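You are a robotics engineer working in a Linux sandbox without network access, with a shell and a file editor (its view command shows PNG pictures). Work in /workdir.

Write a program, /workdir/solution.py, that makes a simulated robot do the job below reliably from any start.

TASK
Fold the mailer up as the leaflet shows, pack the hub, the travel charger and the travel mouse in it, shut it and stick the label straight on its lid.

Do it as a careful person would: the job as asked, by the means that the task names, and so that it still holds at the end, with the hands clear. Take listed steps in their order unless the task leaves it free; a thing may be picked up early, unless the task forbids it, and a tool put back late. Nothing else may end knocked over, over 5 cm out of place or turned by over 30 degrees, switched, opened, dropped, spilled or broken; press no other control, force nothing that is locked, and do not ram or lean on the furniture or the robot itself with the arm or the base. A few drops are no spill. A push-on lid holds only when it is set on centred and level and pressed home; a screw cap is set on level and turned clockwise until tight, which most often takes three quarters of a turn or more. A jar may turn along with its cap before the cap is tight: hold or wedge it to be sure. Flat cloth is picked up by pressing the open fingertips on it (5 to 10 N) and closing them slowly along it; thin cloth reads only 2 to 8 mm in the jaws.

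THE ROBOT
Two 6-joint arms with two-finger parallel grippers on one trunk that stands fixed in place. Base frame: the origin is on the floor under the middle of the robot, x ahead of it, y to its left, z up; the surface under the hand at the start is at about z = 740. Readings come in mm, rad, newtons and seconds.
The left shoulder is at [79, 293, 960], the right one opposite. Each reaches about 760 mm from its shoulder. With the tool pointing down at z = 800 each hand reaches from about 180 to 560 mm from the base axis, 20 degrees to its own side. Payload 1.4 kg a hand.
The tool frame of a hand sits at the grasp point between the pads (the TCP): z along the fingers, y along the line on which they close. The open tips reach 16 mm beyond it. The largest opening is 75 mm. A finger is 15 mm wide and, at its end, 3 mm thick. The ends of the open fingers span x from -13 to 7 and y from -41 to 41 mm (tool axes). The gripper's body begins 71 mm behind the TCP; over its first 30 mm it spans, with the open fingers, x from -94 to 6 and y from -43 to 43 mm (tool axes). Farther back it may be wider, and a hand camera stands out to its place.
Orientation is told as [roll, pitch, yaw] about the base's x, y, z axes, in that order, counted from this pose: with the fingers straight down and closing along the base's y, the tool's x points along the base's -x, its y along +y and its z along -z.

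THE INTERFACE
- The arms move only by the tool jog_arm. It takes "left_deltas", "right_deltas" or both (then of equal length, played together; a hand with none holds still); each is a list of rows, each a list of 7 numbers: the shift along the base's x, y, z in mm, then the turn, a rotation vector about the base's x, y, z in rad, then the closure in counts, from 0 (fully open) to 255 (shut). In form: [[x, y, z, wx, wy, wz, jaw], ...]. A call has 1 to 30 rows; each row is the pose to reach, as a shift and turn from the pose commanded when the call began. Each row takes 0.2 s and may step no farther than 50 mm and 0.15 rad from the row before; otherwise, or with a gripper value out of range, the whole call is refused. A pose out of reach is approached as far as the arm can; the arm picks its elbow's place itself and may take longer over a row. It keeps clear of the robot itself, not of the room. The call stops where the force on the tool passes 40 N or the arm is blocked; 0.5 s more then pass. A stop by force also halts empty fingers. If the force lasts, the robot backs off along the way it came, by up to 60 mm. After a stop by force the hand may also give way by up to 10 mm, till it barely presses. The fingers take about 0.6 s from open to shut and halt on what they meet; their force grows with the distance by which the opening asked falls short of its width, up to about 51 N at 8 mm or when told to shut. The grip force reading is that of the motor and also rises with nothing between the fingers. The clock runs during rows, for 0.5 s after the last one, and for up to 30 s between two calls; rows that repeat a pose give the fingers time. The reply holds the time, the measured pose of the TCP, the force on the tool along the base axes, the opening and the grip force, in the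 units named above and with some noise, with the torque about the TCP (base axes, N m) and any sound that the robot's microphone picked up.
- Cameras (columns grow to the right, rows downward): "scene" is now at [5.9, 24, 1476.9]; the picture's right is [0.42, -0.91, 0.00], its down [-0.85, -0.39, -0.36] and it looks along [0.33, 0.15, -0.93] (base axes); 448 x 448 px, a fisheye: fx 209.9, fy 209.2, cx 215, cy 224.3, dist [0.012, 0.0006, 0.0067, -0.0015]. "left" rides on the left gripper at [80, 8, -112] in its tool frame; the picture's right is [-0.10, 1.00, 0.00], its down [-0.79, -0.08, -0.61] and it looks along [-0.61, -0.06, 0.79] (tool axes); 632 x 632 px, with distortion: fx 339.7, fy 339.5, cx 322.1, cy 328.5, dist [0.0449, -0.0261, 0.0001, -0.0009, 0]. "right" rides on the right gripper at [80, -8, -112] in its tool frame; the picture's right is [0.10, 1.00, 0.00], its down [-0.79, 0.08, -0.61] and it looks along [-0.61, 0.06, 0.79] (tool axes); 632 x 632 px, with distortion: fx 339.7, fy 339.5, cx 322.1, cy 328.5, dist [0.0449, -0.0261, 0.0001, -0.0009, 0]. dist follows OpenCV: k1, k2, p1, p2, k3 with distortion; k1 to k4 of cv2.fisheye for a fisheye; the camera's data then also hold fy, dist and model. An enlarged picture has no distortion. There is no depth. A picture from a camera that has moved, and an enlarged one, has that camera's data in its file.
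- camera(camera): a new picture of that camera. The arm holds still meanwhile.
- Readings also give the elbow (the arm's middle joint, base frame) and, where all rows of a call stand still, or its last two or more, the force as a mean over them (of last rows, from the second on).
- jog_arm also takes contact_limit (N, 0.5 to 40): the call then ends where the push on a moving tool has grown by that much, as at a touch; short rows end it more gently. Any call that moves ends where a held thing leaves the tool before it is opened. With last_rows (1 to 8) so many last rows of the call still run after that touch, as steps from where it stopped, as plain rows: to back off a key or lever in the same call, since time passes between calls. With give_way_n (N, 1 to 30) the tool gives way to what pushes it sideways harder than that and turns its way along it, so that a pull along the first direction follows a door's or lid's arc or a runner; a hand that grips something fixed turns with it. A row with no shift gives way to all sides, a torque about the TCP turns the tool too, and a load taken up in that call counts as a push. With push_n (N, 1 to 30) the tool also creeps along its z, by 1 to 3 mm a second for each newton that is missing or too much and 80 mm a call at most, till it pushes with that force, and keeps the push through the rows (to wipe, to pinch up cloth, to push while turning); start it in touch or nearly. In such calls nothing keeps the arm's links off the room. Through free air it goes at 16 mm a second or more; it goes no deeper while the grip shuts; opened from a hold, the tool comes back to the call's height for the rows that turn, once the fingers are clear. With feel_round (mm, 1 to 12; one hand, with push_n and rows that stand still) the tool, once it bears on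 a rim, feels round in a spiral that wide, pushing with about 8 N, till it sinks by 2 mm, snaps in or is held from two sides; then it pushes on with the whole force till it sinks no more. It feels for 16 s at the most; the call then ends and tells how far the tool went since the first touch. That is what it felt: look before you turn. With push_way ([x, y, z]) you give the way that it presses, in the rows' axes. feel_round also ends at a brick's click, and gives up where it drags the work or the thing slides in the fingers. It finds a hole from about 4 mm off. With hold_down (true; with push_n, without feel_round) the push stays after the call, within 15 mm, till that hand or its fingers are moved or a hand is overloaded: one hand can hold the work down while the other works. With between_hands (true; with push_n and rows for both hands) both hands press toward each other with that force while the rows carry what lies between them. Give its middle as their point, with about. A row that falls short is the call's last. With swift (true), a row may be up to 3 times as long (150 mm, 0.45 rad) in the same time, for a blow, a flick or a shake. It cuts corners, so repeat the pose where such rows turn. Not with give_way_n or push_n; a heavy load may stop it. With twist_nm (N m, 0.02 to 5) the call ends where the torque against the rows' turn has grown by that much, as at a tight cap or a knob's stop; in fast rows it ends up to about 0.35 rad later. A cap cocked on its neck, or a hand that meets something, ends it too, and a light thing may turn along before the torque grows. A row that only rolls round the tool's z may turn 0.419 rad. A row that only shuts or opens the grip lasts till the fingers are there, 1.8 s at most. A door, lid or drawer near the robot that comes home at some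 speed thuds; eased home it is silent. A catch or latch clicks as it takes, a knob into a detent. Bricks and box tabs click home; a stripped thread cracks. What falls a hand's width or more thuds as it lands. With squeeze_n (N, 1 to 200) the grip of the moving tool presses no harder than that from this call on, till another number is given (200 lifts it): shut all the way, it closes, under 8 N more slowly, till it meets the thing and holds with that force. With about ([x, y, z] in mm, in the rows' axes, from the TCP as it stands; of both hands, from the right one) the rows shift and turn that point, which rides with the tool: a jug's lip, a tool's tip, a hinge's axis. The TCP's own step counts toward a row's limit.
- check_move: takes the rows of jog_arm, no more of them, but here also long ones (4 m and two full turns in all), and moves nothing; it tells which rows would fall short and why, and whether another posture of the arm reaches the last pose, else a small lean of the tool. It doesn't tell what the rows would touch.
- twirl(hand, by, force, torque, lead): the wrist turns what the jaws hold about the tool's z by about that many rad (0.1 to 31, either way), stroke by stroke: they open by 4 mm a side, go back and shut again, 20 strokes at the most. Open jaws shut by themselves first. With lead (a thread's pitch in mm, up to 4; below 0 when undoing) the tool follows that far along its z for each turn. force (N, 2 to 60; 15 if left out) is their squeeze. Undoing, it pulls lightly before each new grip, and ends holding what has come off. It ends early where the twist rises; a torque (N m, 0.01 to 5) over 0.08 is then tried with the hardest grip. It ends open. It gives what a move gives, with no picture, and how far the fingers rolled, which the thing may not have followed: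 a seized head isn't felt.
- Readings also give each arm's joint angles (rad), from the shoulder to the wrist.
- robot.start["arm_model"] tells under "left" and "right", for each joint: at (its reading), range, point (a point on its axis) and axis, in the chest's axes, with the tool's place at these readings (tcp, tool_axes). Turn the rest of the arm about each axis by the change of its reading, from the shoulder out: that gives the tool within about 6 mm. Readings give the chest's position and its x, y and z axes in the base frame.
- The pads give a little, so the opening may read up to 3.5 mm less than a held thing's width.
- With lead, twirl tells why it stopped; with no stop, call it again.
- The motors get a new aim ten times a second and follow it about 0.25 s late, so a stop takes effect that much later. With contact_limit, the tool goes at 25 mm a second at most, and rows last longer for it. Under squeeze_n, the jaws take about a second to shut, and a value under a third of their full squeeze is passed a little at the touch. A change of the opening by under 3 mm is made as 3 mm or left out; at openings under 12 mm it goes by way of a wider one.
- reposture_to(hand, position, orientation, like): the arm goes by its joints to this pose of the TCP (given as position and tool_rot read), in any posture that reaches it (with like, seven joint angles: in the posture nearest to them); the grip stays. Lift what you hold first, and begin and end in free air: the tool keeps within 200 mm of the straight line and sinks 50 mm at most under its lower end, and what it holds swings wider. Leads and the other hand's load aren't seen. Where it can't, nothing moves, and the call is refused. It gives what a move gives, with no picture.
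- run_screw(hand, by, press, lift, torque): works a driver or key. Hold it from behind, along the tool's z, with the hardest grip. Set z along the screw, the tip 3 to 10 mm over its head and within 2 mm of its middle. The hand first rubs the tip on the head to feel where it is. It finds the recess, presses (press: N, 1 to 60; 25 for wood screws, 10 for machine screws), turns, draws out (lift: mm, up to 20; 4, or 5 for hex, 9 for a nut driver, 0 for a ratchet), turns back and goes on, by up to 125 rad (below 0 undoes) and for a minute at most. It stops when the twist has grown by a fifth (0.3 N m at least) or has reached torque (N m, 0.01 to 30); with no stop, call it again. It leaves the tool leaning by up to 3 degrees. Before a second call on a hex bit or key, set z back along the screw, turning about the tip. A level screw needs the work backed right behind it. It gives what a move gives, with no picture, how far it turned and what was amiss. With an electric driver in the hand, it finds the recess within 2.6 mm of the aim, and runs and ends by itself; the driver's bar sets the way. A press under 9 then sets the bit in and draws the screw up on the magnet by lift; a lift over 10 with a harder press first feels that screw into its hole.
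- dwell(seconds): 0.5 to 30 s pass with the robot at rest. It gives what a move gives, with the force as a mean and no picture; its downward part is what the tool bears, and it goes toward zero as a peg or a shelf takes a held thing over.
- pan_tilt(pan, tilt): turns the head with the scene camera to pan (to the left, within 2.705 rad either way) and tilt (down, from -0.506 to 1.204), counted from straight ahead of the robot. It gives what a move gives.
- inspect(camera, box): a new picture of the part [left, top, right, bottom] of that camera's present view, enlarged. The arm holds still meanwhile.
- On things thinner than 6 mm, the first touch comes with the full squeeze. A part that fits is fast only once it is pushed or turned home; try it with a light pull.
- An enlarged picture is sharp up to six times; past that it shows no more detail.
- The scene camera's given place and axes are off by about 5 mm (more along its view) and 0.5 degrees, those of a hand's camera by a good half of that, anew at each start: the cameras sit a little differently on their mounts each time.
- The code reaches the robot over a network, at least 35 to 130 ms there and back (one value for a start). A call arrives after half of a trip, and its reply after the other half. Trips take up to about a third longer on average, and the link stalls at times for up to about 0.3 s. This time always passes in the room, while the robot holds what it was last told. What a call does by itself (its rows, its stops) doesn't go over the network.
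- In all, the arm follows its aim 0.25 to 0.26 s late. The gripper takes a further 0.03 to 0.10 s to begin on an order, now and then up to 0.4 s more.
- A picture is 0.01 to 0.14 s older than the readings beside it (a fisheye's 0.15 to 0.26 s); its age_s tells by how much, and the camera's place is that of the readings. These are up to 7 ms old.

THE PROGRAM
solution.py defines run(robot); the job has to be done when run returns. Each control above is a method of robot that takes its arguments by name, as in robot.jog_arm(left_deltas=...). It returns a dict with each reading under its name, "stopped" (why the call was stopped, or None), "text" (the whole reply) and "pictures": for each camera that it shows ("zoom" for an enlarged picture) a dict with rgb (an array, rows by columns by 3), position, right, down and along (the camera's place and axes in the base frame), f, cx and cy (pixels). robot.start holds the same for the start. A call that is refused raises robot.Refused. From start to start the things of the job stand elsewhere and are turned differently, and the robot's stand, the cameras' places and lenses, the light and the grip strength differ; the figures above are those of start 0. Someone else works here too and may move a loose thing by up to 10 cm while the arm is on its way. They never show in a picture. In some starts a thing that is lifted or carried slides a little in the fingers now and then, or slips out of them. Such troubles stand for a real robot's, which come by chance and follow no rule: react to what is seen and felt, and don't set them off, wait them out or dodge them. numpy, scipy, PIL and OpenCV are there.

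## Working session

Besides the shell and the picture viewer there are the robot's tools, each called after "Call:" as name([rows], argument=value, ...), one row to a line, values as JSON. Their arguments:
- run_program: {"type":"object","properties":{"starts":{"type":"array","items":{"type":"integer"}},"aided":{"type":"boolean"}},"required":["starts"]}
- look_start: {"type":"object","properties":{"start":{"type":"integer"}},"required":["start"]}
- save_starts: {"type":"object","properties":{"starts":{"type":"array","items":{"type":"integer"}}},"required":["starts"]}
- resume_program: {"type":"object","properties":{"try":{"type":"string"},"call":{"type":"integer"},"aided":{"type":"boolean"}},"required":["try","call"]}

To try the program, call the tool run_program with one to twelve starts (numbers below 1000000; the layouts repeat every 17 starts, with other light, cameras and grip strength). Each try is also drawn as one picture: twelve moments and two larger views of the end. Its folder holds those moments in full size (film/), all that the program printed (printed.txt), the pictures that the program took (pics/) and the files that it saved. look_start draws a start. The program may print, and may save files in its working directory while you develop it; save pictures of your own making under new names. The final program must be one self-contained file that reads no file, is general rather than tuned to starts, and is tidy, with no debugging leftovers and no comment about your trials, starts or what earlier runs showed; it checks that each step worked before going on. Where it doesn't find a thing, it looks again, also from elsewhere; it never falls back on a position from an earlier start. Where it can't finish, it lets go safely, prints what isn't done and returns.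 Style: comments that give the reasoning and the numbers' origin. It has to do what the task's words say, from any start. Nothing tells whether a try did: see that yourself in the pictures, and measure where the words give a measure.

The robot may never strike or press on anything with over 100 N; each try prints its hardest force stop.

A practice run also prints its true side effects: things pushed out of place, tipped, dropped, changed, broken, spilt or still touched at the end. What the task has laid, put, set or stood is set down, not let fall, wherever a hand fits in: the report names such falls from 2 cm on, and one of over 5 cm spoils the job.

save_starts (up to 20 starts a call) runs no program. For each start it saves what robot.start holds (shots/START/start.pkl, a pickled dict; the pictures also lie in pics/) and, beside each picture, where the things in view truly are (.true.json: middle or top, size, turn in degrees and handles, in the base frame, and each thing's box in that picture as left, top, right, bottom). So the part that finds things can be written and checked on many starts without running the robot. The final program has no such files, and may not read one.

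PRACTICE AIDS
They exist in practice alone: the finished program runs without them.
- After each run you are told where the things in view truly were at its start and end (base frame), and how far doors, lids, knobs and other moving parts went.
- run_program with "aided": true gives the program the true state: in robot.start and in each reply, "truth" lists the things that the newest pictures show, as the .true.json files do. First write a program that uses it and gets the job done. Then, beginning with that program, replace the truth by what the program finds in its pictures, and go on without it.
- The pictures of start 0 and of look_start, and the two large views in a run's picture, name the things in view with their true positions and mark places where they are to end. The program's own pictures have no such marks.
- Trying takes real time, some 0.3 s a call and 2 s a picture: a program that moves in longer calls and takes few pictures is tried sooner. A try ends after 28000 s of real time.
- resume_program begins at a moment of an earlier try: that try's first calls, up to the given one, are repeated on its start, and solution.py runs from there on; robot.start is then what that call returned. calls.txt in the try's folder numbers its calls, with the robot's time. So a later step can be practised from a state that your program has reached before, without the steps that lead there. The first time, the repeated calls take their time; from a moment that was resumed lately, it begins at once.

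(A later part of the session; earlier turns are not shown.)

```bash
cd /workdir; cat src/f_fold.py
```

```text
def folded(panel, point, folds, flat="floor"):
    """Where the folds put a point of the flat blank while one panel stays on the table."""
    frames = panel_frames(np.eye(4), folds)
    return carry(invert(frames[flat]) @ frames[panel], point)


def hook(edge, way, tilt, depth, lean, opening):
    """The step that puts the outer fingertip a depth past the edge of a panel which stands at a tilt."""
    slant = min(lean, 90 - tilt)        # the pad bears on the edge, or the tip on the face
    return edge - depth * (way * sin(slant) + UP * cos(slant)), lean, opening


def across(way, tilt, force):
    """A force square to a tilted panel, folding it further."""
    return force * (UP * cos(tilt) - way * sin(tilt))


def rolled(side):
    """The folds of a finished side wall."""
    return {("outer", side): 90, ("rim", side): 80, ("inner", side): 100, ("front ear", side): 90, ("back ear", side): 90}


def under_tuck(side, back, lid, inboard=20.0):
    """The step that has a hand's shut fingers under the tuck flap, from its side."""
    below = np.interp(back + lid, [0, 60, 90, 110], [25, 17, 8, 3])
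    return (folded("tuck", [242, side * (87.3 - inboard), -below], {"back": back, "lid": lid}),
            mirrored(side, np.interp(back, [50, 110], [-10, 60]), np.interp(back, [80, 140], [50, 30]),
                     np.interp(back, [20, 70], [68, 90])))


class Folder(Packer):
    def fingers(self, way, axes, steps):
        """Poses for steps (place, lean against the way, opening) of the fingertip that is outermost along a way."""
        pad = np.array([0, np.sign(axes[:, 1] @ way) / 2, 0])
        return [self.spot(place, about(np.cross(UP, way), lean) @ axes, opening * pad) for place, lean, opening in steps]

    def lead(self, arm, way, axes, steps, speed=70.0, push=(0, 0, 0), **options):
        return self.move(arm, self.fingers(way, axes, steps), speed, np.asarray(push, float) @ self.box[:3, :3].T, [step[2] for step in steps], **options)

    def stroke(self, arm, steps, speed=100.0, push=(0, 0, 0)):
        """Lead the shut fingers' ends through steps (place, axes)."""
        return self.move(arm, [self.spot(*step) for step in steps], speed, np.asarray(push, float) @ self.box[:3, :3].T, 0)

    def reach_under(self, arm):
        place, axes = under_tuck(arm.side, 14, 0, -22)
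        self.stroke(arm, [((0, arm.side * 150, 150), mirrored(arm.side, 20, 30, 70)), (place + [-10, arm.side * 25, 80], axes),
                          (place, axes), under_tuck(arm.side, 14, 0)], 170)

    def prise(self, side):
        """Tip the blank over the table's edge, put a finger under its raised end, and bend the back crease with that."""
        arm, holder, axes = self.arms[side], self.arms[-side], mirrored(side, -5, 52, 85)

        def under(back, lid=0.0, inboard=25.0):
            # The jaws stay open: on the lower finger's pad the card doesn't slide off sideways.
            place = folded("tuck", [234, side * (TUCK_Y - inboard), -22], {"back": back, "lid": lid})
            return self.spot(place, axes, (0, side * FULL_OPENING / 2, 0))
        # The robot's plate allows no x under 175. A tilt of one in four is enough; at one in two the blank slides.
        x = max(self.edge - 30, 175)
        lever = pose([x, self.place[1] - side * 60, TABLE_Z + CARD - (self.edge - x) / 4], mirrored(-side, 85, 38, 145))
        self.stand_by(holder, arm)
        self.hop({holder: (pose([12, 0, 25]) @ lever, 0)}, 60)
        self.move(holder, [pose(12 * UP) @ lever, lever], 30, [(0, 0, 0), -1.5 * UP])
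        trace(self, "tipped", holder)
        self.move(arm, [pose(75 * UP) @ under(18, 0, -45), under(18, 0, -20), under(18)], 150, opening=FULL_OPENING)
        trace(self, "under", arm)
        self.move(holder, [pose([4, 0, 15]) @ lever, pose([30, 0, 45]) @ lever], 50)
        self.hold(holder, (15, -side * 40), mirrored(-side, 90, 30, 95), 14, 50)
        self.move(arm, [under(30, 3), under(44, 8)], 120)
        self.rest(2)
        trace(self, "prised", arm)
        self.folds = {"floor": 0, "back": 18, "lid": 6}
        self.survey("back")
        bent, self.folds = self.folds["back"] >= 18, {"floor": 4, "back": 14}
        self.move(arm, [under(28, 2), under(12), under(12, 0, -40)], 120)
        self.unhold(holder)
        self.expect(bent, "the back crease didn't bend")

    def crease_front(self, arm):
        holder, out, axes = self.arms[-arm.side], PANELS["front"][2], mirrored(arm.side, 90)

        def at(reach, back, front, depth=0.0):
            return folded("front", [-FLOOR_X - reach, arm.side * 40, depth], {"back": back, "front": front}, "back")
        down = hand(0, 22, 0)[:, 2]
        self.stand_by(holder, arm)
        self.hold(holder, (95, holder.side * 30), mirrored(holder.side, 60, 45, 110), height=50)
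        self.lead(arm, out, axes, [(at(WALL + 8, 0, 0) + 70 * UP, 10, 70), (at(WALL + 7, 0, 0) + 5 * UP, 22, 70)], 120)
        trace(self, "under", arm)
        self.lead(arm, out, axes, [(at(WALL - max(0, 6 - back / 7), back, 0) + depth * down, 22, opening) for back, depth, opening in
                                 [(6, 12, 60), (20, 15, 50), (35, 16, 40), (50, 20, 30), (66, 22, 20)]], 90)
        self.lead(arm, out, axes, [(at(35, 66, 0, CARD / 2), 24, 0)] * 3)
        trace(self, "gripped", arm)
        self.expect(self.has_card(arm), "the front wall isn't in the jaws")
        self.lead(arm, out, axes, [(at(35, back, tilt - back, CARD / 2), 90 - tilt, 0) for back, tilt in
                                 [(50, 72), (33, 82), (16, 95), (0, 110)]], 70, np.outer([1, 2, 3, 4], -UP))
        self.lead(arm, out, axes, [(at(reach, 0, front), lean, opening) for reach, front, lean, opening in
                                 [(36, 110, -20, 10), (40, 112, -18, 24), (44, 122, -12, 24), (44, 132, -10, 24), (44, 142, -10, 24)]], 40,
                  [(3, 0, -3), (5, 0, -2.5), (5, 0, -3), (4.5, 0, -4), (4.5, 0, -8)])
        for front, push in [(144, (7, 0, -12)), (147, (9, 0, -18)), (149, (9, 0, -24))]:
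            self.lead(arm, out, axes, [(at(44, 0, front), -10, 24)], 40, push)
            trace(self, "over", arm)
        self.rest(9)
        self.lead(arm, out, axes, [(at(42, 5, 110), 5, 40), (at(35, 10, 60), 18, 75), (at(12, 0, 0) + 4 * UP, 20, 75)])
        trace(self, "free", arm)

    def raise_lid(self, arm):
        holder, out, axes, y = self.arms[-arm.side], PANELS["front"][2], mirrored(arm.side, 90), arm.side * 40
        angles = (10, 25, 40, 55, 68)
        self.lead(arm, out, axes, [hook(folded("floor", [-FLOOR_X, y, 0], {"back": back}, "back"), out, back, 14, 20, 75)
                                 for back in angles], 100, [across(out, back, 1.5) for back in angles])
        self.rest(4)
        trace(self, "cranked", arm)

        def wall(back, front, depth=CARD / 2):
            return folded("front", [-FLOOR_X - 35, y, depth], {"back": back, "front": front}, "back")
        self.lead(arm, out, axes, [hook(folded("floor", [-FLOOR_X, y, 0], {"back": 30}, "back"), out, 30, 10, 15, 75),
                                 (wall(30, 75, -25), -12, 60)], 100)
        self.lead(arm, out, axes, [(wall(30, 74), -14, 0)] * 3)
        trace(self, "gripped", arm)
        self.expect(self.has_card(arm), "the front wall isn't in the jaws")
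        self.move(holder, [holder.tip, pose(25 * UP) @ holder.tip, self.spot([60, holder.side * 190, 90], mirrored(holder.side, 60, 25, 90))], 150)
        self.lead(arm, out, axes, [(wall(15, 80), -5, 0), (wall(0, 85), 5, 0)], 40, [(0, 0, 0), -3 * UP])
        self.hold(holder, (10, holder.side * 195), mirrored(holder.side, 60, 38, 90), height=30)
        self.lead(arm, out, axes, [(wall(0, 85, -15), 5, 30), (wall(0, 85, -15) + 60 * UP, 5, 30)], 120)
        trace(self, "lid up", arm)

    def crease_back(self, arm):
        def steps(*angles):
            return [under_tuck(arm.side, *pair) for pair in angles]
        self.reach_under(arm)
        self.stroke(arm, steps((30, 3), (45, 8), (60, 12), (75, 15), (90, 16)), 150)
        self.stroke(arm, steps((107, 17), (124, 18), (139, 18)), 130, across(PANELS["back"][2], 140, 1.2))
        self.rest(8)
        trace(self, "back over", arm)
        self.stroke(arm, steps((120, 14), (100, 9), (80, 3), (68, 0), (68, 0, -50)), 170)

    def back_grip(self, side, angle):
        return self.spot(folded("back", [FLOOR_X + 41, side * 78, CARD / 2], {"back": angle}),
                         about([0, 1, 0], 90 - angle) @ mirrored(side, -90, 46, 90))

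    def raise_walls(self, side):
        """Steps 1 and 2 of the leaflet, with the hand of one side at work and the other holding."""
        arm, holder = self.arms[side], self.arms[-side]
        self.crease_front(arm)
        self.raise_lid(arm)
        self.crease_back(arm)
        self.unhold(holder)
        self.stand_by(arm, holder)
        self.folds = {"front": 85, "back": 82, "lid": 6}
        self.survey("lid")

    def has_card(self, arm):
        return 1.2 < arm.gap < 4.5

    def take_along(self, arm, grip, goal):
        """Slide the mailer to a place by the wall that a hand grips, and press it on the table there."""
        for last in (False, False, True):
            self.move(arm, [grip], 80, -10 * UP)
            self.survey("lid")
            held, way = invert(self.box) @ grip, shift(self.place, goal)
            if last or np.all(abs(way) < [6, 6, 3]):
                return
            self.move(arm, [on_table(*(self.place + share * way)) @ held for share in np.linspace(0, 1, 5)], 80)
            self.place, grip = self.place + way, arm.aim

    def grip_back(self, arm, goal):
        """Take the back wall from the hand's own end, bring the mailer to a place and press it on the table."""
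        target = self.back_grip(arm.side, 81)
        near = pose(5 * self.box[:3, 0]) @ target
        beside = pose(arm.side * 100 * self.box[:3, 1] + 20 * UP) @ near
        self.move(arm, [pose(40 * UP) @ beside, beside, near], 170, opening=66)
        self.settle(arm)
        self.move(arm, [target] * 4, 80, opening=[36, 0, 0, 0])
        self.expect(self.has_card(arm), "the back wall isn't in the jaws")
        self.take_along(arm, self.back_grip(arm.side, 87), goal)
        trace(self, "back gripped", arm)

    def fold_ear(self, arm, wall):
        side, sign = arm.side, PANELS[wall][2][0]
        ear, axes = (wall + " ear", side), mirrored(side, -70, 33, 60)

        def step(angle, reach=40.0):
            return folded(ear, [sign * (FLOOR_X + 20), side * (EAR_Y + reach), -4], {wall: 86, ear: angle}), axes
        first = step(-35, 45)[0]
        outside = first + [0, side * 35, 0]
        self.stroke(arm, [(outside + 70 * UP, axes), (outside + 5 * UP, axes), (first, axes)], 170)
        angles = np.array([0, 30, 60, 90, 115, 142])
        self.stroke(arm, [step(angle) for angle in angles], 70, 1.8 * np.c_[-sign * cos(angles), -side * sin(angles), 0 * angles])
        self.rest(6)
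        trace(self, "ear over", arm)
        self.stroke(arm, [step(100), step(55), (step(55)[0] + [0, side * 30, 70], axes)], 150)

    def right_front(self, arm):
        """Folding an ear leaves the front wall leaning out: push it upright again."""
        side, axes = arm.side, mirrored(arm.side, 0, 25, 60)
        steps = [((-88, side * 70, 100), axes), ((-88, side * 70, 45), axes), ((-56, side * 70, 45), axes)]
        self.stroke(arm, steps[:1], 150)
        self.stroke(arm, steps[1:], 70, [(0, 0, 0), (2.5, 0, 0)])
        self.rest(3)
        trace(self, "righted", arm)
        self.stroke(arm, steps[1::-1], 100)

    def let_go(self, arm, opening=30, away=(0, 0, 55)):
        here = arm.tip
        self.move(arm, [here, here, here, pose(self.box[:3, :3] @ away) @ here], 120, opening=[arm.opening, opening, opening, opening])
        self.move(arm, [self.beside(arm)], 200)

    def side_steps(self, side, angles):
        steps, out = [], PANELS["outer", side][2]
        for outer in angles:
            give = min(outer / 3, 10)
            folds = {("outer", side): outer, ("rim", side): give, ("inner", side): give}
            steps.append((hook(folded(("inner", side), [-12, side * 222.2, 0], folds), out, outer + 2 * give, 18, 30, 0)[0] + 2 * out, -44, 0))
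        return steps

    def raise_side(self, arm, lifted):
        side, holder = arm.side, self.arms[-arm.side]
        out, held, axes = PANELS["outer", side][2], holder.aim, hand(0, 20)
        self.lead(arm, -out, axes, [((-12, side * 246, 100), -44, 0), ((-12, side * 246, 20), -44, 0)], 170)
        self.move(holder, [pose(lifted[:3, 3], about(self.box[:3, 0], side * 5) @ lifted[:3, :3])], 60)
        trace(self, "lifted")
        self.lead(arm, -out, axes, [((-12, side * 240, 5), -44, 0), ((-12, side * 212, 6), -44, 0)] + self.side_steps(side, [20]), 80)
        self.move(holder, [held, held], 60, [(0, 0, 0), -10 * UP])
        self.lead(arm, -out, axes, self.side_steps(side, [35, 50, 65, 80]), 100)
        trace(self, "raised")

    def roll_side(self, arm):
        side, axes = arm.side, hand(0, 25)
        out = PANELS["outer", side][2]

        def face(tilt):
            folds = {("outer", side): 90, ("rim", side): tilt / 2 - 45, ("inner", side): tilt / 2 - 45}
            return folded(("inner", side), [-8, side * 207, -1], folds)
        steps = [(120, 44, 40), (140, 43, 60), (160, 40, 60), (185, 30, 56), (210, 14, 48), (228, 0, 40), (238, -12, 38)]
        self.lead(arm, -out, axes, [(face(tilt), -lean, opening) for tilt, lean, opening in steps], 80,
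                  [across(out, tilt, 2.5) * [1, tilt < 180, 1] for tilt, _, _ in steps])
        trace(self, "roll", arm)

    def latch_side(self, arm):
        side, axes = arm.side, hand(0, 25)
        out = PANELS["outer", side][2]

        def pinch(y, z, lean, tight):
            return (-8, side * y, z), lean, (104.6 - y) * cos(lean) + (58 - z) * sin(lean) - tight
        heard = self.lead(arm, -out, axes, [pinch(75, 25, 24, 0)], 70)
        heard += self.lead(arm, -out, axes, [pinch(85, 31, 22, 1), pinch(93, 34, 18, 1)], 25)
        for tight, force in ((5, 7), (7, 10), (10, 14)):
            heard += self.lead(arm, -out, axes, [pinch(96, 34, 18, tight - 1)] * 3, 25)
            trace(self, "squeezed", arm)
            heard += self.lead(arm, -out, axes, [pinch(96, 28, 35, tight - 1)] * 2, 40, -force * UP)
            trace(self, "down", arm)
            if heard.count("click") >= 2:
                break
            heard += self.lead(arm, -out, axes, [pinch(93, 28, 35, -3)] * 2 + [pinch(93, 34, 18, -2)], 60)
        self.lead(arm, -out, axes, [pinch(84, 31, 30, -8)] * 2 + [((-8, side * 80, 70), 10, 45)], 100)
        trace(self, "pressed", arm)
        return heard.count("click")

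    def front_grip(self, side):
        return self.spot([-FLOOR_X, side * 60, 43], mirrored(side, 90, 52, 90))

    def grip_front(self, arm, goal):
        """Take the front wall near the hand's own end, bring the mailer to a place and press it on the table."""
        target = self.front_grip(arm.side)
        self.hop({arm: (pose(35 * UP) @ target, 36)}, 90)
        self.move(arm, [target] * 4, 80, opening=[36, 0, 0, 0])
        self.expect(self.has_card(arm), "the front wall isn't in the jaws")
        self.take_along(arm, target, goal)
        trace(self, "front gripped", arm)

    def first_side(self, side, goal):
        arm, holder = self.arms[side], self.arms[-side]
        self.grip_back(holder, goal)
        self.fold_ear(arm, "front")
        self.fold_ear(arm, "back")
        self.right_front(arm)
        self.raise_side(arm, pose(18 * UP - side * 9 * self.box[:3, 1]) @ self.back_grip(-side, 72))
        self.roll_side(arm)
        self.expect(self.latch_side(arm) >= 2, "the side wall's tabs didn't click")
        self.let_go(arm, 45)
        self.let_go(holder, 60, (5, -side * 100, 40))
        self.folds = {**self.folds, "front": 88, "back": 87, **rolled(side)}
        self.survey("lid")

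    def second_side(self, side, goal):
        arm, holder = self.arms[side], self.arms[-side]
        self.grip_front(holder, goal)
        self.fold_ear(arm, "front")
        self.fold_ear(arm, "back")
        self.raise_side(arm, pose(14 * UP) @ holder.aim)
        self.roll_side(arm)
        self.let_go(holder)
        self.expect(self.latch_side(arm) >= 2, "the side wall's tabs didn't click")
        self.let_go(arm, 45)
        self.folds = {**self.folds, "front": 90, "back": 89, **rolled(side)}
        self.survey("lid")
```

```bash
cd /workdir; sed -n '/^def find_edge/,$p' src/d_sight.py; cat src/e_pack.py
```

```text
def find_edge(picture):
    """The x of the table's front edge from a hand's camera over it: the floor beyond is darker."""
    xs, y = np.arange(165, picture.frame[0, 3] + 10), picture.frame[1, 3]
    blue = picture.sample(picture.logs(), grid(xs, np.arange(y - 200, y + 200, 2.0), TABLE_Z))[..., 2]
    rise = np.nan_to_num(blue[2:] - blue[:-2]).clip(-0.4, 0.4).mean(1)
    return xs[rise.argmax() + 1] if rise.max() > 0.06 else None


# ---------------------------------------------------------------- the mailer as it is folded

def arm_balls(arm):
    """Balls (middle, radius) that cover an arm with its hand."""
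    joints, tip = arm.chain(arm.joints)[1], arm.tip
    balls = [(middle, 50) for i in (1, 2, 3) for middle in np.linspace(joints[i], joints[i + 1], 6)]
    return balls + [(carry(tip, ball[:3]), ball[3]) for ball in [
        (-44, 0, -190, 45), (-44, 0, -140, 45), (-44, 0, -90, 55), (87, 0, -139, 25), (40, 0, -135, 15)]]


def brownness(picture, ground, edge, arms):
    """1 where a picture shows card, -1 where it doesn't, and 0 where an arm or a dark finger may hide some."""
    image = colours(picture, 0.6) - ground
    share = image[..., 1:] @ CARD_TINT / (CARD_TINT @ CARD_TINT)
    # Card seen at a grazing angle keeps only 0.4 of its tint, so an edge lies at half of what is near.
    half = np.clip(cv2.blur(cv2.dilate(share, np.ones((7, 7))), (5, 5)) / 2, 0.2, 0.5)
    brown = np.where(share > 2.5, -1, np.clip(2 * share / half - 2, -1, 1))     # beyond 2.5 it is orange
    hidden = cv2.dilate(((image[..., 0] < -0.75) & (share < 0.1)).astype(np.uint8), np.ones((5, 5)))
    for middle, radius in (ball for arm in arms for ball in arm_balls(arm)):
        depth = carry(invert(picture.frame), middle)[2]
        cv2.circle(hidden, picture.pixels(middle).astype(int).tolist(), int(picture.data["f"] * radius / depth), 1, -1)
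    # The room's floor, beyond the table's edge, is brownish too.
    beyond = np.c_[rectangle(100, edge + 3, -600, 600), [TABLE_Z] * 4]
    cv2.fillConvexPoly(hidden, np.int32(picture.pixels(beyond)), 1)
    return np.where(hidden, 0, brown).astype(np.float32)


def silhouette(picture, place, folds):
    frames = panel_frames(on_table(*place), folds)
    shape = np.zeros(picture.rgb.shape[:2], np.uint8)
    for name, (_, _, _, corners) in PANELS.items():
        slab = np.c_[np.r_[corners, corners], np.repeat([0, CARD], len(corners))]
        hull = cv2.convexHull(np.int32(16 * picture.pixels(carry(frames[name], slab))))
        cv2.fillConvexPoly(shape, hull, 1, shift=4)
    return shape


def fit_mailer(picture, brown, place, folds, loose):
    """The place, and the angles of the loose panels, with which the mailer's silhouette covers the brown.

    Also returns the share of it that does."""
    def state(x):
        return place + x[:3] * [1, 1, 0.4], {**folds, **{name: folds.get(name, 0) + by for name, by in zip(loose, x[3:])}}

    def score(x):
        # A panel whose angle doesn't show keeps the one expected.
        return brown[silhouette(picture, *state(x)) > 0].sum() - 2 * abs(x[3:]).sum()
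    ways = np.eye(3 + len(loose))
    x = climb(score, np.r_[ways, -np.diff(ways[3:], axis=0)])       # next panels may turn against each other
    covered = brown[silhouette(picture, *state(x)) > 0]
    return *state(x), np.sum(covered > 0) / max(np.sum(covered != 0), 0.3 * len(covered), 1)


# ---------------------------------------------------------------- the goods

# For each thing: the hand that packs it, that hand's lean along it and roll about it, its heading in the
# box, and the places where it passes the rim, lands and stays. Lean and roll keep the hand off the upright
# lid. All three end toward the back, as the tuck flap needs 3 mm inside the front wall.
Berth = namedtuple("Berth", "side lean roll heading entry landing place")
BERTHS = {
    "hub": Berth(LEFT, 22, 18, -90, (12, -26), (32, -42), (33, -42)),
    "travel charger": Berth(RIGHT, 20, 0, 0, (-14, -40), (-27, -43), (-18, -43)),
    "travel mouse": Berth(LEFT, 32, 0, 0, (0, 42), (0, 46), (2, 46))}
GRIP_HEIGHT = 3.0                   # of the fingers' lowest corner over what a thing lies on


def grasp(name, place, lean, skew=0.0, roll=0.0):
    """The pose of a hand that holds a thing across its width, leant along it and rolled about it."""
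    height = GRIP_HEIGHT + 6 * sin(lean) + (LOOKS[name][1] + 16) / 2 * abs(sin(roll))
    return on_table(*place) @ pose([0, 0, height], about(UP, skew) @ about([1, 0, 0], roll) @ hand(0, lean))


def above(target):
    """From here the hand's camera sees a thing between the open fingers."""
    return pose(25 * UP) @ target @ pose([0, 0, -45])


class Packer(Mover):
    def choose_grasp(self, name, place, packing):
        """(cost, arm, the thing's place with the heading that the hand takes, lean, skew, roll)."""
        heights, best = self.heights_but(name), (np.inf,)
        if packing:
            ways = [(0, BERTHS[name].side, BERTHS[name].lean, 0, 0)]
        else:
            # Far things can only be taken askew or rolled; they then turn as the jaws shut.
            skews = (0, 20, -20, 35, -35) if name == "hub" else (0, 15, -15)
            ways = sorted((abs(lean - 20) / 5 + abs(skew) / 2 + abs(roll) + 60 * (side != BERTHS[name].side), side, lean, skew, roll)
                          for side in SIDES for lean in (0, 20, 40) for skew in skews for roll in (0, 10, -10))
        for cost, side, *way in ways:
            for flip in (0, 180) if cost < best[0] else ():
                arm, turned = self.arms[side], place + [0, 0, flip]
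                target = grasp(name, turned, *way)
                total = cost + 25 * (hindrance(arm, target, LOOKS[name][1] + 20, heights) + hindrance(arm, above(target), 75, heights))
                if total < best[0]:
                    best = (total, arm, turned, *way)
        return best

    def sight(self, arm, name):
        """Look at a thing with the hand's camera. Returns how far it is from where it was thought to be."""
        picture, place = self.look_from(arm), self.things[name]
        around = footprint(name, place, 22 + LOOKS[name][2] * 0.8)
        around = np.c_[np.concatenate(np.linspace(around, np.roll(around, 1, 0), 8)), np.full(32, TABLE_Z)]
        seen = picture.sample(colours(picture), around)
        seen = seen[seen[:, 0] > np.nanpercentile(seen[:, 0], 80) - 0.4]        # without the dark fingers
        ground = np.r_[np.median(seen[:, 0]), np.percentile(seen[:, 1:], 30, axis=0)]
        score, found = find_thing(picture, ground, LOOKS[name], place[:2] + np.mgrid[-12:13:4, -12:13:4].reshape(2, -1).T, 1.6)
        trace(self, "sight", picture, name, score, None if found is None else found - place)
        if score < LIKELY:
            return np.inf
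        self.things[name] = found
        return np.linalg.norm(found[:2] - place[:2])

    def holds(self, arm, name):
        return -8 < arm.gap - LOOKS[name][1] < 8

    def pick(self, name, packing):
        """Take a thing up. Returns the hand and its lean, or None if that didn't work."""
        cost, *choice = self.choose_grasp(name, self.things[name], packing)
        if cost == np.inf:
            raise Stuck(f"the {name} is out of reach")
        arm, place, lean, skew, roll = choice
        target = grasp(name, place, lean, skew, roll)
        self.rise(arm)
        self.play({arm: arm.swing(arm.solve(pose(35 * UP) @ above(target), arm.posture(above(target)))[0], FULL_OPENING)})
        self.move(arm, [above(target)] * 2)
        self.settle(arm)
        if self.sight(arm, name) > 20:
            return None
        place = np.r_[self.things[name][:2], place[2] + wrap(self.things[name][2] - place[2], 180)]
        target = grasp(name, place, lean, skew, roll)
        self.move(arm, [pose(30 * UP) @ target, target], 70, opening=min(FULL_OPENING, LOOKS[name][1] + 18 + abs(skew) / 2))
        self.move(arm, [target] * 6, opening=0, squeeze_n=25)
        trace(self, "gripped", arm)
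        if self.holds(arm, name):
            self.move(arm, [pose(12 * UP) @ target, pose(25 * UP) @ target @ pose([0, 0, -25])], 70)
        if self.holds(arm, name):
            return arm, lean
        self.release(arm, FULL_OPENING, above(target))
        return None

    def lower(self, arm, target):
        """Go down the last bit to a pose. Returns False where the thing, slid in the fingers, lands early."""
        for height in (7, 0):
            self.move(arm, [pose(height * UP) @ target], 40)
            if arm.tip[2, 3] - arm.aim[2, 3] > 6:
                self.move(arm, [arm.tip], 40)
                return False
        return True

    def release(self, arm, opening, *away):
        self.move(arm, [arm.aim] * 3, opening=min(opening, FULL_OPENING), squeeze_n=200)
        self.move(arm, away, 100)

    def set_aside(self, name, needed):
        """Put a thing down outside the cells needed, turned so that it can be taken for packing."""
        for _ in range(4):
            place = self.things[name]
            if not np.any(needed & patch(footprint(name, place))) and self.choose_grasp(name, place, True)[0] < 30:
                return
            held = self.pick(name, False)
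            if held:
                arm, lean = held
                self.things[name] = self.free_spot(name, arm, lean, needed)
                target = grasp(name, self.things[name], lean)
                self.bring(arm, target)
                self.move(arm, [pose(14 * UP) @ target], 70)
                self.lower(arm, target)
                self.release(arm, LOOKS[name][1] + 16, pose(30 * UP) @ target)
            self.seek(name)
            if held and np.linalg.norm(self.things[name][:2] - target[:2, 3]) < 15 and arm.side == BERTHS[name].side:
                return

    def bring(self, arm, target):
        """Carry a thing to above a pose, no higher than what stands on the way asks for."""
        low = [arm.tip_at(step[0])[:3, 3] for step in arm.swing(arm.posture(pose(45 * UP) @ target))]
        height = max(45, 5 + cv2.dilate(self.heights, disc(50))[cells(low[2:-2] or low)].max())
        self.rise(arm, height=height + GRIP_HEIGHT)
        self.play({arm: arm.swing(arm.solve(pose(height * UP) @ target, arm.posture(pose(45 * UP) @ target))[0])})

    def free_spot(self, name, arm, lean, needed):
        packer, heights = self.arms[BERTHS[name].side], self.heights_but(name)
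        spots = self.spots[0][::5]
        out = spots - packer.points[0, :2]
        places = np.concatenate([np.c_[spots, bearing(out.T) + turned] for turned in (0, 40, -40)])
        corners = placed(places, edge_points(footprint(name, (0, 0, 0)), 20)[0])
        room = np.min([distances(needed)[cells(corners)] - 12, distances(heights)[cells(corners)] - 30,
                       corners[..., 0] - self.edge - 25], axis=(0, 2))
        cost = np.linalg.norm(places[:, :2] - self.things[name][:2], axis=1) + 20 * np.maximum(0, -room)
        reach = np.linalg.norm(places[:, :2] - arm.points[0, :2], axis=1)
        for place in places[np.argsort(cost + 1000 * (reach > 530))]:
            target = grasp(name, place, lean)
            if self.choose_grasp(name, place, True)[0] == 0 and not any(
                    hindrance(arm, at, FULL_OPENING, heights) for at in (target, pose(45 * UP) @ target)):
                return place
        raise Stuck(f"there is no room to put the {name} aside")

    def filled(self):
        """The area of what isn't card in the box, as far as the head sees over the front wall."""
        self.park(*self.arms.values())
        self.survey("lid")
        points = carry(self.box, grid(np.arange(-34, 51, 2), np.arange(-88, 89, 2), 19)).reshape(-1, 3)
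        picture = self.look(points)
        return 4 * np.sum(picture.sample(brownness(picture, self.ground, self.edge, []), points) <= 0)

    def pack(self, name):
        berth, before = BERTHS[name], self.filled()

        def at(x, y, z):
            tilted = pose([x, y, CARD + z + LOOKS[name][1] / 2 * sin(berth.roll)],
                          about(UP, berth.heading) @ about([1, 0, 0], berth.roll))
            return self.box @ tilted @ invert(on_table(0, 0, 0)) @ grasp(name, (0, 0, 0), berth.lean)
        for _ in range(5):
            self.set_aside(name, patch(placed(self.place, rectangle(-110, 110, -170, 170))))
            if self.pick(name, True):
                arm, over = self.arms[berth.side], (-20, berth.entry[1], 70)
                self.bring(arm, at(0, arm.side * 230, -CARD))
                self.survey("lid")
                self.move(arm, [at(0, arm.side * 200, 70), at(-20, arm.side * 150, 70), at(*over), at(*berth.entry, 62)], 120)
                self.settle(arm)
                trace(self, "over", arm)
                if self.holds(arm, name):
                    self.move(arm, [at(*berth.entry, 40), at(*berth.landing, 26), at(*berth.landing, 14)], 40)
                    if self.lower(arm, at(*berth.landing, 0)):
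                        self.move(arm, [at(*berth.place, 0)], 30)
                    trace(self, "down", arm)
                    self.release(arm, arm.gap + 9, at(*berth.place, 26), at(*berth.entry, 60), pose(20 * UP) @ at(*over))
                self.stand_by(arm)
            # The least that shows of a thing is the charger's 2000 square mm.
            if self.filled() > before + 900:
                del self.things[name]
                return
            self.seek(name)
        raise Stuck(f"the {name} doesn't get into the box")
```

```bash
cd /workdir; sed -n '/def asked/,$p' src/c_arm.py; grep -n "^def \|^[A-Z_, ]* = " src/a_base.py src/d_blank.py src/c_arm.py | cut -c1-170; sed -n '1,/^def find_edge/p' src/d_sight.py | grep "^def \|^[A-Z_, ]* = " | cut -c1-170
```

```text
    def asked(self, joints, push):
        """The pose to command so that the soft joints press with that force where they are stopped."""
        tool, points, ways = self.chain(joints)
        torques = np.cross(ways, (tool @ TIP)[:3, 3] - points) @ push / 1000
        return pose(self.trim) @ self.chain(np.clip(joints + torques / STIFFNESS, self.low, self.high))[0]

    def row(self, to, opening):
        """The row of jog_arm for a pose of the TCP and an opening."""
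        swing = turn_vector(to[:3, :3] @ self.command[:3, :3].T)
        return np.r_[(to - self.command)[:3, 3], swing, np.clip(255 * (1 - opening / FULL_OPENING), 0, 255)].tolist()

    # A plan is a list of steps (joints, push, opening), one for each 0.2 s.

    def along(self, poses, speed=100.0, push=(0, 0, 0), opening=None):
        """Plan straight lines through the poses at a speed (mm/s); push and opening may be one for each."""
        pushes = np.broadcast_to(np.asarray(push, float), (len(poses), 3))
        openings = np.broadcast_to(self.opening if opening is None else opening, len(poses))
        plan, joints, last = [], self.goal, (self.aim, self.push, self.opening)
        for now in zip(poses, pushes, openings):
            far, wide = apart(last[0], now[0])
            # A push grows by 3 N a step at most, so that it doesn't come as a blow.
            count = int(np.ceil(max(max(far, 200 * wide) / (0.2 * speed), np.linalg.norm(now[1] - last[1]) / 3, 1)))
            for share in np.arange(1, count + 1) / count:
                joints, miss = self.solve(blend(last[0], now[0], share), joints)
                if miss > 6:
                    raise Stuck(f"the {self.name} hand can't reach {np.round(now[0][:3, 3])}")
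                plan.append((joints, last[1] + share * (now[1] - last[1]), last[2] + share * (now[2] - last[2])))
            last = now
        return plan

    def swing(self, joints, opening=None):
        """Plan a move through free air by the joints."""
        count = int(np.ceil(abs(joints - self.goal).max() / 0.12)) + 1
        opening = self.opening if opening is None else opening
        return [(self.goal + (joints - self.goal) * i / count, np.zeros(3), opening) for i in range(1, count + 1)]


def shorten(steps):
    """Divide steps {arm: (pose, opening)} so that none is longer than a row may be: 50 mm and 0.15 rad."""
    out, last = [], {arm: arm.command for arm in steps[0]}
    for step in steps:
        parts = int(max(max(np.divide(apart(last[arm], step[arm][0]), (48, 0.145))) for arm in step)) + 1
        out += [{arm: (blend(last[arm], to, (k + 1) / parts), opening) for arm, (to, opening) in step.items()}
                for k in range(parts)]
        last = {arm: step[arm][0] for arm in step}
    return out


def harmless(stopped, heard):
    """Whether a move may go on, given why its last call was stopped and the text of all its calls."""
    if not stopped:
        return all(float(miss) < 25 for miss in re.findall(r"short by ([\d.]+) mm", heard)) and heard.count("short by") < 20
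    if "left the tool" in stopped:      # card that gives way between the jaws is taken for a dropped thing
        return heard.count("left the tool") < 9
    # Card that lands on its edge makes the force peak for a moment. What is truly in the way stops the hand again.
    return "passed its limit" in stopped and heard.count("passed its limit") < 2


class Rig:
    """The robot, with the errors of its arms and cameras taken out."""

    def __init__(self, robot):
        self.robot = robot
        self.arms = {side: Arm(robot.start, side) for side in SIDES}
        self.reply = robot.start
        self.head = None                # the head camera's whole picture; the head then stays put

    def note(self, reply):
        self.reply = reply
        for arm in self.arms.values():
            arm.read(reply)
        return reply

    def anchor(self, arm):
        """Command the pose that the arm is in: rows count from the command, so it has to be known."""
        turned = Rotation.from_matrix(arm.reading[:3, :3] @ STRAIGHT_DOWN).as_euler("xyz")
        arm.command = arm.reading
        try:
            self.note(self.robot.reposture_to(hand=arm.name, position=arm.command[:3, 3].tolist(),
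                                              orientation=turned.tolist(),
                                              like=self.reply[arm.name + "_joint angles"]))
        except self.robot.Refused:
            pass                        # the reading is within a millimetre or two of the command

    def play(self, plans, **options):
        """Run the plans {arm: plan} together. Returns what was heard meanwhile."""
        plans = {arm: plans.get(arm, [(arm.goal, arm.push, arm.opening)]) for arm in self.arms.values()}
        steps = [{} for _ in range(max(len(plan) for plan in plans.values()))]
        for arm, plan in plans.items():
            for i, step in enumerate(steps):
                joints, arm.push, arm.opening = plan[min(i, len(plan) - 1)]
                arm.slack, arm.goal = np.clip(arm.slack + joints - arm.goal, -PLAY, PLAY), joints
                step[arm] = arm.asked(joints, arm.push), arm.opening
        heard = ""
        while steps:
            steps = shorten(steps)
            reply = self.note(self.robot.jog_arm(
                **{arm.name + "_deltas": [arm.row(*step[arm]) for step in steps[:30]] for arm in plans}, **options))
            heard, stopped = heard + reply["text"], reply["stopped"]
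            # A call ends with the row in which it is stopped or falls short.
            row = re.search(r"(?:stopped in|as the arm can:) row (\d+)", reply["text"])
            done = int(row[1]) if row else len(steps[:30])
            for arm in plans:
                arm.command = steps[done - 1][arm][0]
                if stopped or arm.name + " hand out of reach" in reply["text"]:
                    self.anchor(arm)
            if not harmless(stopped, heard):
                for arm in plans:
                    arm.goal, arm.push = arm.joints.copy(), np.zeros(3)
                raise Stuck(f"a move ended early ({(stopped or 'out of reach').split(' (the')[0]})")
            steps = steps[done - bool(stopped):]
        return heard

    def move(self, arm, poses, speed=100.0, push=(0, 0, 0), opening=None, **options):
        return self.play({arm: arm.along(poses, speed, push, opening)}, **options)

    def settle(self, *arms):
        """In free air, take out what the hands have come to rest off their aims."""
        for _ in range(2):
            off = {arm: arm.aim[:3, 3] - arm.tip[:3, 3] for arm in arms}
            arms = [arm for arm in arms if np.linalg.norm(off[arm]) > 1.2]
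            for arm in arms:
                arm.trim = np.clip(arm.trim + 0.8 * off[arm], -12, 12)
            if arms:
                self.play({arm: arm.along([arm.aim]) * 2 for arm in arms})

    def rest(self, seconds=0.5):
        self.note(self.robot.dwell(seconds=seconds))

    def aim_head(self, pan=0.0, tilt=1.1):
        self.note(self.robot.pan_tilt(pan=pan, tilt=tilt))
        self.rest()
        self.head = Picture(self.robot.camera(camera="scene")["pictures"]["scene"])

    def look(self, points):
        """An enlarged picture from the head that takes in the points."""
        at = self.head.pixels(points)
        size = self.head.rgb.shape[0]
        half = min(max(np.ptp(at, axis=0).max() / 2 + 2, 20), size / 2)
        middle = np.clip((at.min(0) + at.max(0)) / 2, half, size - half)
        box = [int(v) for v in np.r_[middle - half, middle + half].round()]
        return Picture(self.robot.inspect(camera="scene", box=box)["pictures"]["zoom"], self.head.frame)

    def look_from(self, arm):
        data = self.robot.camera(camera=arm.name)["pictures"][arm.name]
        return Picture(data, arm.tip @ arm.camera_seat())

src/a_base.py:18:TABLE_Z = 740.0
src/a_base.py:19:LEFT, RIGHT = 1, -1                 # a side is the sign of y on that side
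src/a_base.py:20:SIDES = (LEFT, RIGHT)
src/a_base.py:21:UP = np.array([0.0, 0.0, 1.0])
src/a_base.py:30:def turn(vector):
src/a_base.py:34:def turn_vector(matrix):
src/a_base.py:38:def about(axis, degrees):
src/a_base.py:42:def pose(place, axes=np.eye(3)):
src/a_base.py:48:def invert(frame):
src/a_base.py:52:def carry(frame, points):
src/a_base.py:56:def nudge(six):
src/a_base.py:60:def blend(a, b, share):
src/a_base.py:65:def apart(a, b):
src/a_base.py:71:def on_table(x, y, heading):
src/a_base.py:75:def unit(vector):
src/a_base.py:80:def cos(degrees):
src/a_base.py:84:def sin(degrees):
src/a_base.py:88:def bearing(vector):
src/a_base.py:92:def wrap(degrees, period=360):
src/a_base.py:96:def shift(place, goal):
src/a_base.py:101:def climb(score, ways):
src/d_blank.py:5:CELL = 4.0                          # the table is mapped in cells of this size, over the arms' reach
src/d_blank.py:6:MAP_X, MAP_Y = np.arange(120, 800, CELL), np.arange(-680, 600, CELL)
src/d_blank.py:8:CARD_TINT = np.array([0.52, 0.20])
src/d_blank.py:10:FINGER_ENDS = np.array([[5.5, -39.7, -0.3], [5.5, 39.7, -0.3]])
src/d_blank.py:13:def grid(xs, ys, z):
src/d_blank.py:18:def tints(logs):
src/d_blank.py:22:def spot_blank(picture):
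src/d_blank.py:42:def find_outline(picture, logs, camera, reach):
src/d_blank.py:66:def fit_outline(picture, camera_for, spread, reaches):
src/d_blank.py:88:def finger_end(picture, near):
src/d_blank.py:104:def sight_blank(arm, picture, blank):
src/c_arm.py:4:JOINTS = [0, 1, 3, 4, 5, 6]         # the third of the seven readings is no joint
src/c_arm.py:5:STRAIGHT_DOWN = np.diag([-1.0, 1.0, -1.0])
src/c_arm.py:6:TIP = pose([0, 0, 16])              # poses of a hand are those of the point between its fingers' ends
src/c_arm.py:7:FULL_OPENING = 75.0
src/c_arm.py:9:PARKED = np.array([-0.55, -0.05, 1.75, 1.40, 1.57, -0.5])
src/c_arm.py:11:STIFFNESS = np.array([300.0, 280.0, 250.0, 22.0, 15.0, 10.0])
src/c_arm.py:15:FOOT, ZERO, SEAT, SAG = (slice(i, i + 6) for i in range(0, 24, 6))
src/c_arm.py:16:USUAL = np.r_[np.zeros(18), 0, 0.001, 0.0003, 0.007, 0.007, 0]
src/c_arm.py:17:SPREAD = np.r_[15, 15, 10, 0.02, 0.02, 1e-6, 0.02, 0.02, 0.02, 0.06, 0.06, 0.06,
src/c_arm.py:19:PLAY = np.array([1.5, 0.5, 0.25, 0.3, 0.55, 0.4]) / 1000    # half the backlash of each gear
src/c_arm.py:20:LINK_KG = np.array([1.47, 0.98, 0.47, 0.4, 0.6])            # rough; the sag is fitted against them
src/c_arm.py:23:def hand(yaw=0.0, lean=0.0, toward=0.0):
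src/c_arm.py:158:def shorten(steps):
src/c_arm.py:169:def harmless(stopped, heard):
LOOKS = {
FEEDER = rectangle(-46, 98, -60, 60)        # with the label on it, from the label's middle
GOODS = ("hub", "travel charger", "travel mouse")
GOODS_HEIGHT = 23.0
LOW, TALL = 45.0, 82.0              # heights allowed for a small thing that has to stay, and for a large one
SURE, LIKELY = 0.35, 0.22           # a thing in plain view has a likeness of 0.4 to 0.7
def footprint(name, place, margin=0.0):
def colours(picture, blur=0.8):
def disc(radius):
def cells(points):
def patch(corners):
def placed(places, points):
def likeness(picture, image, look, spread, places, probe):
def find_thing(picture, ground, look, spots, lenience=1.0):
def map_table(pictures, blank):
def find_edge(picture):
```

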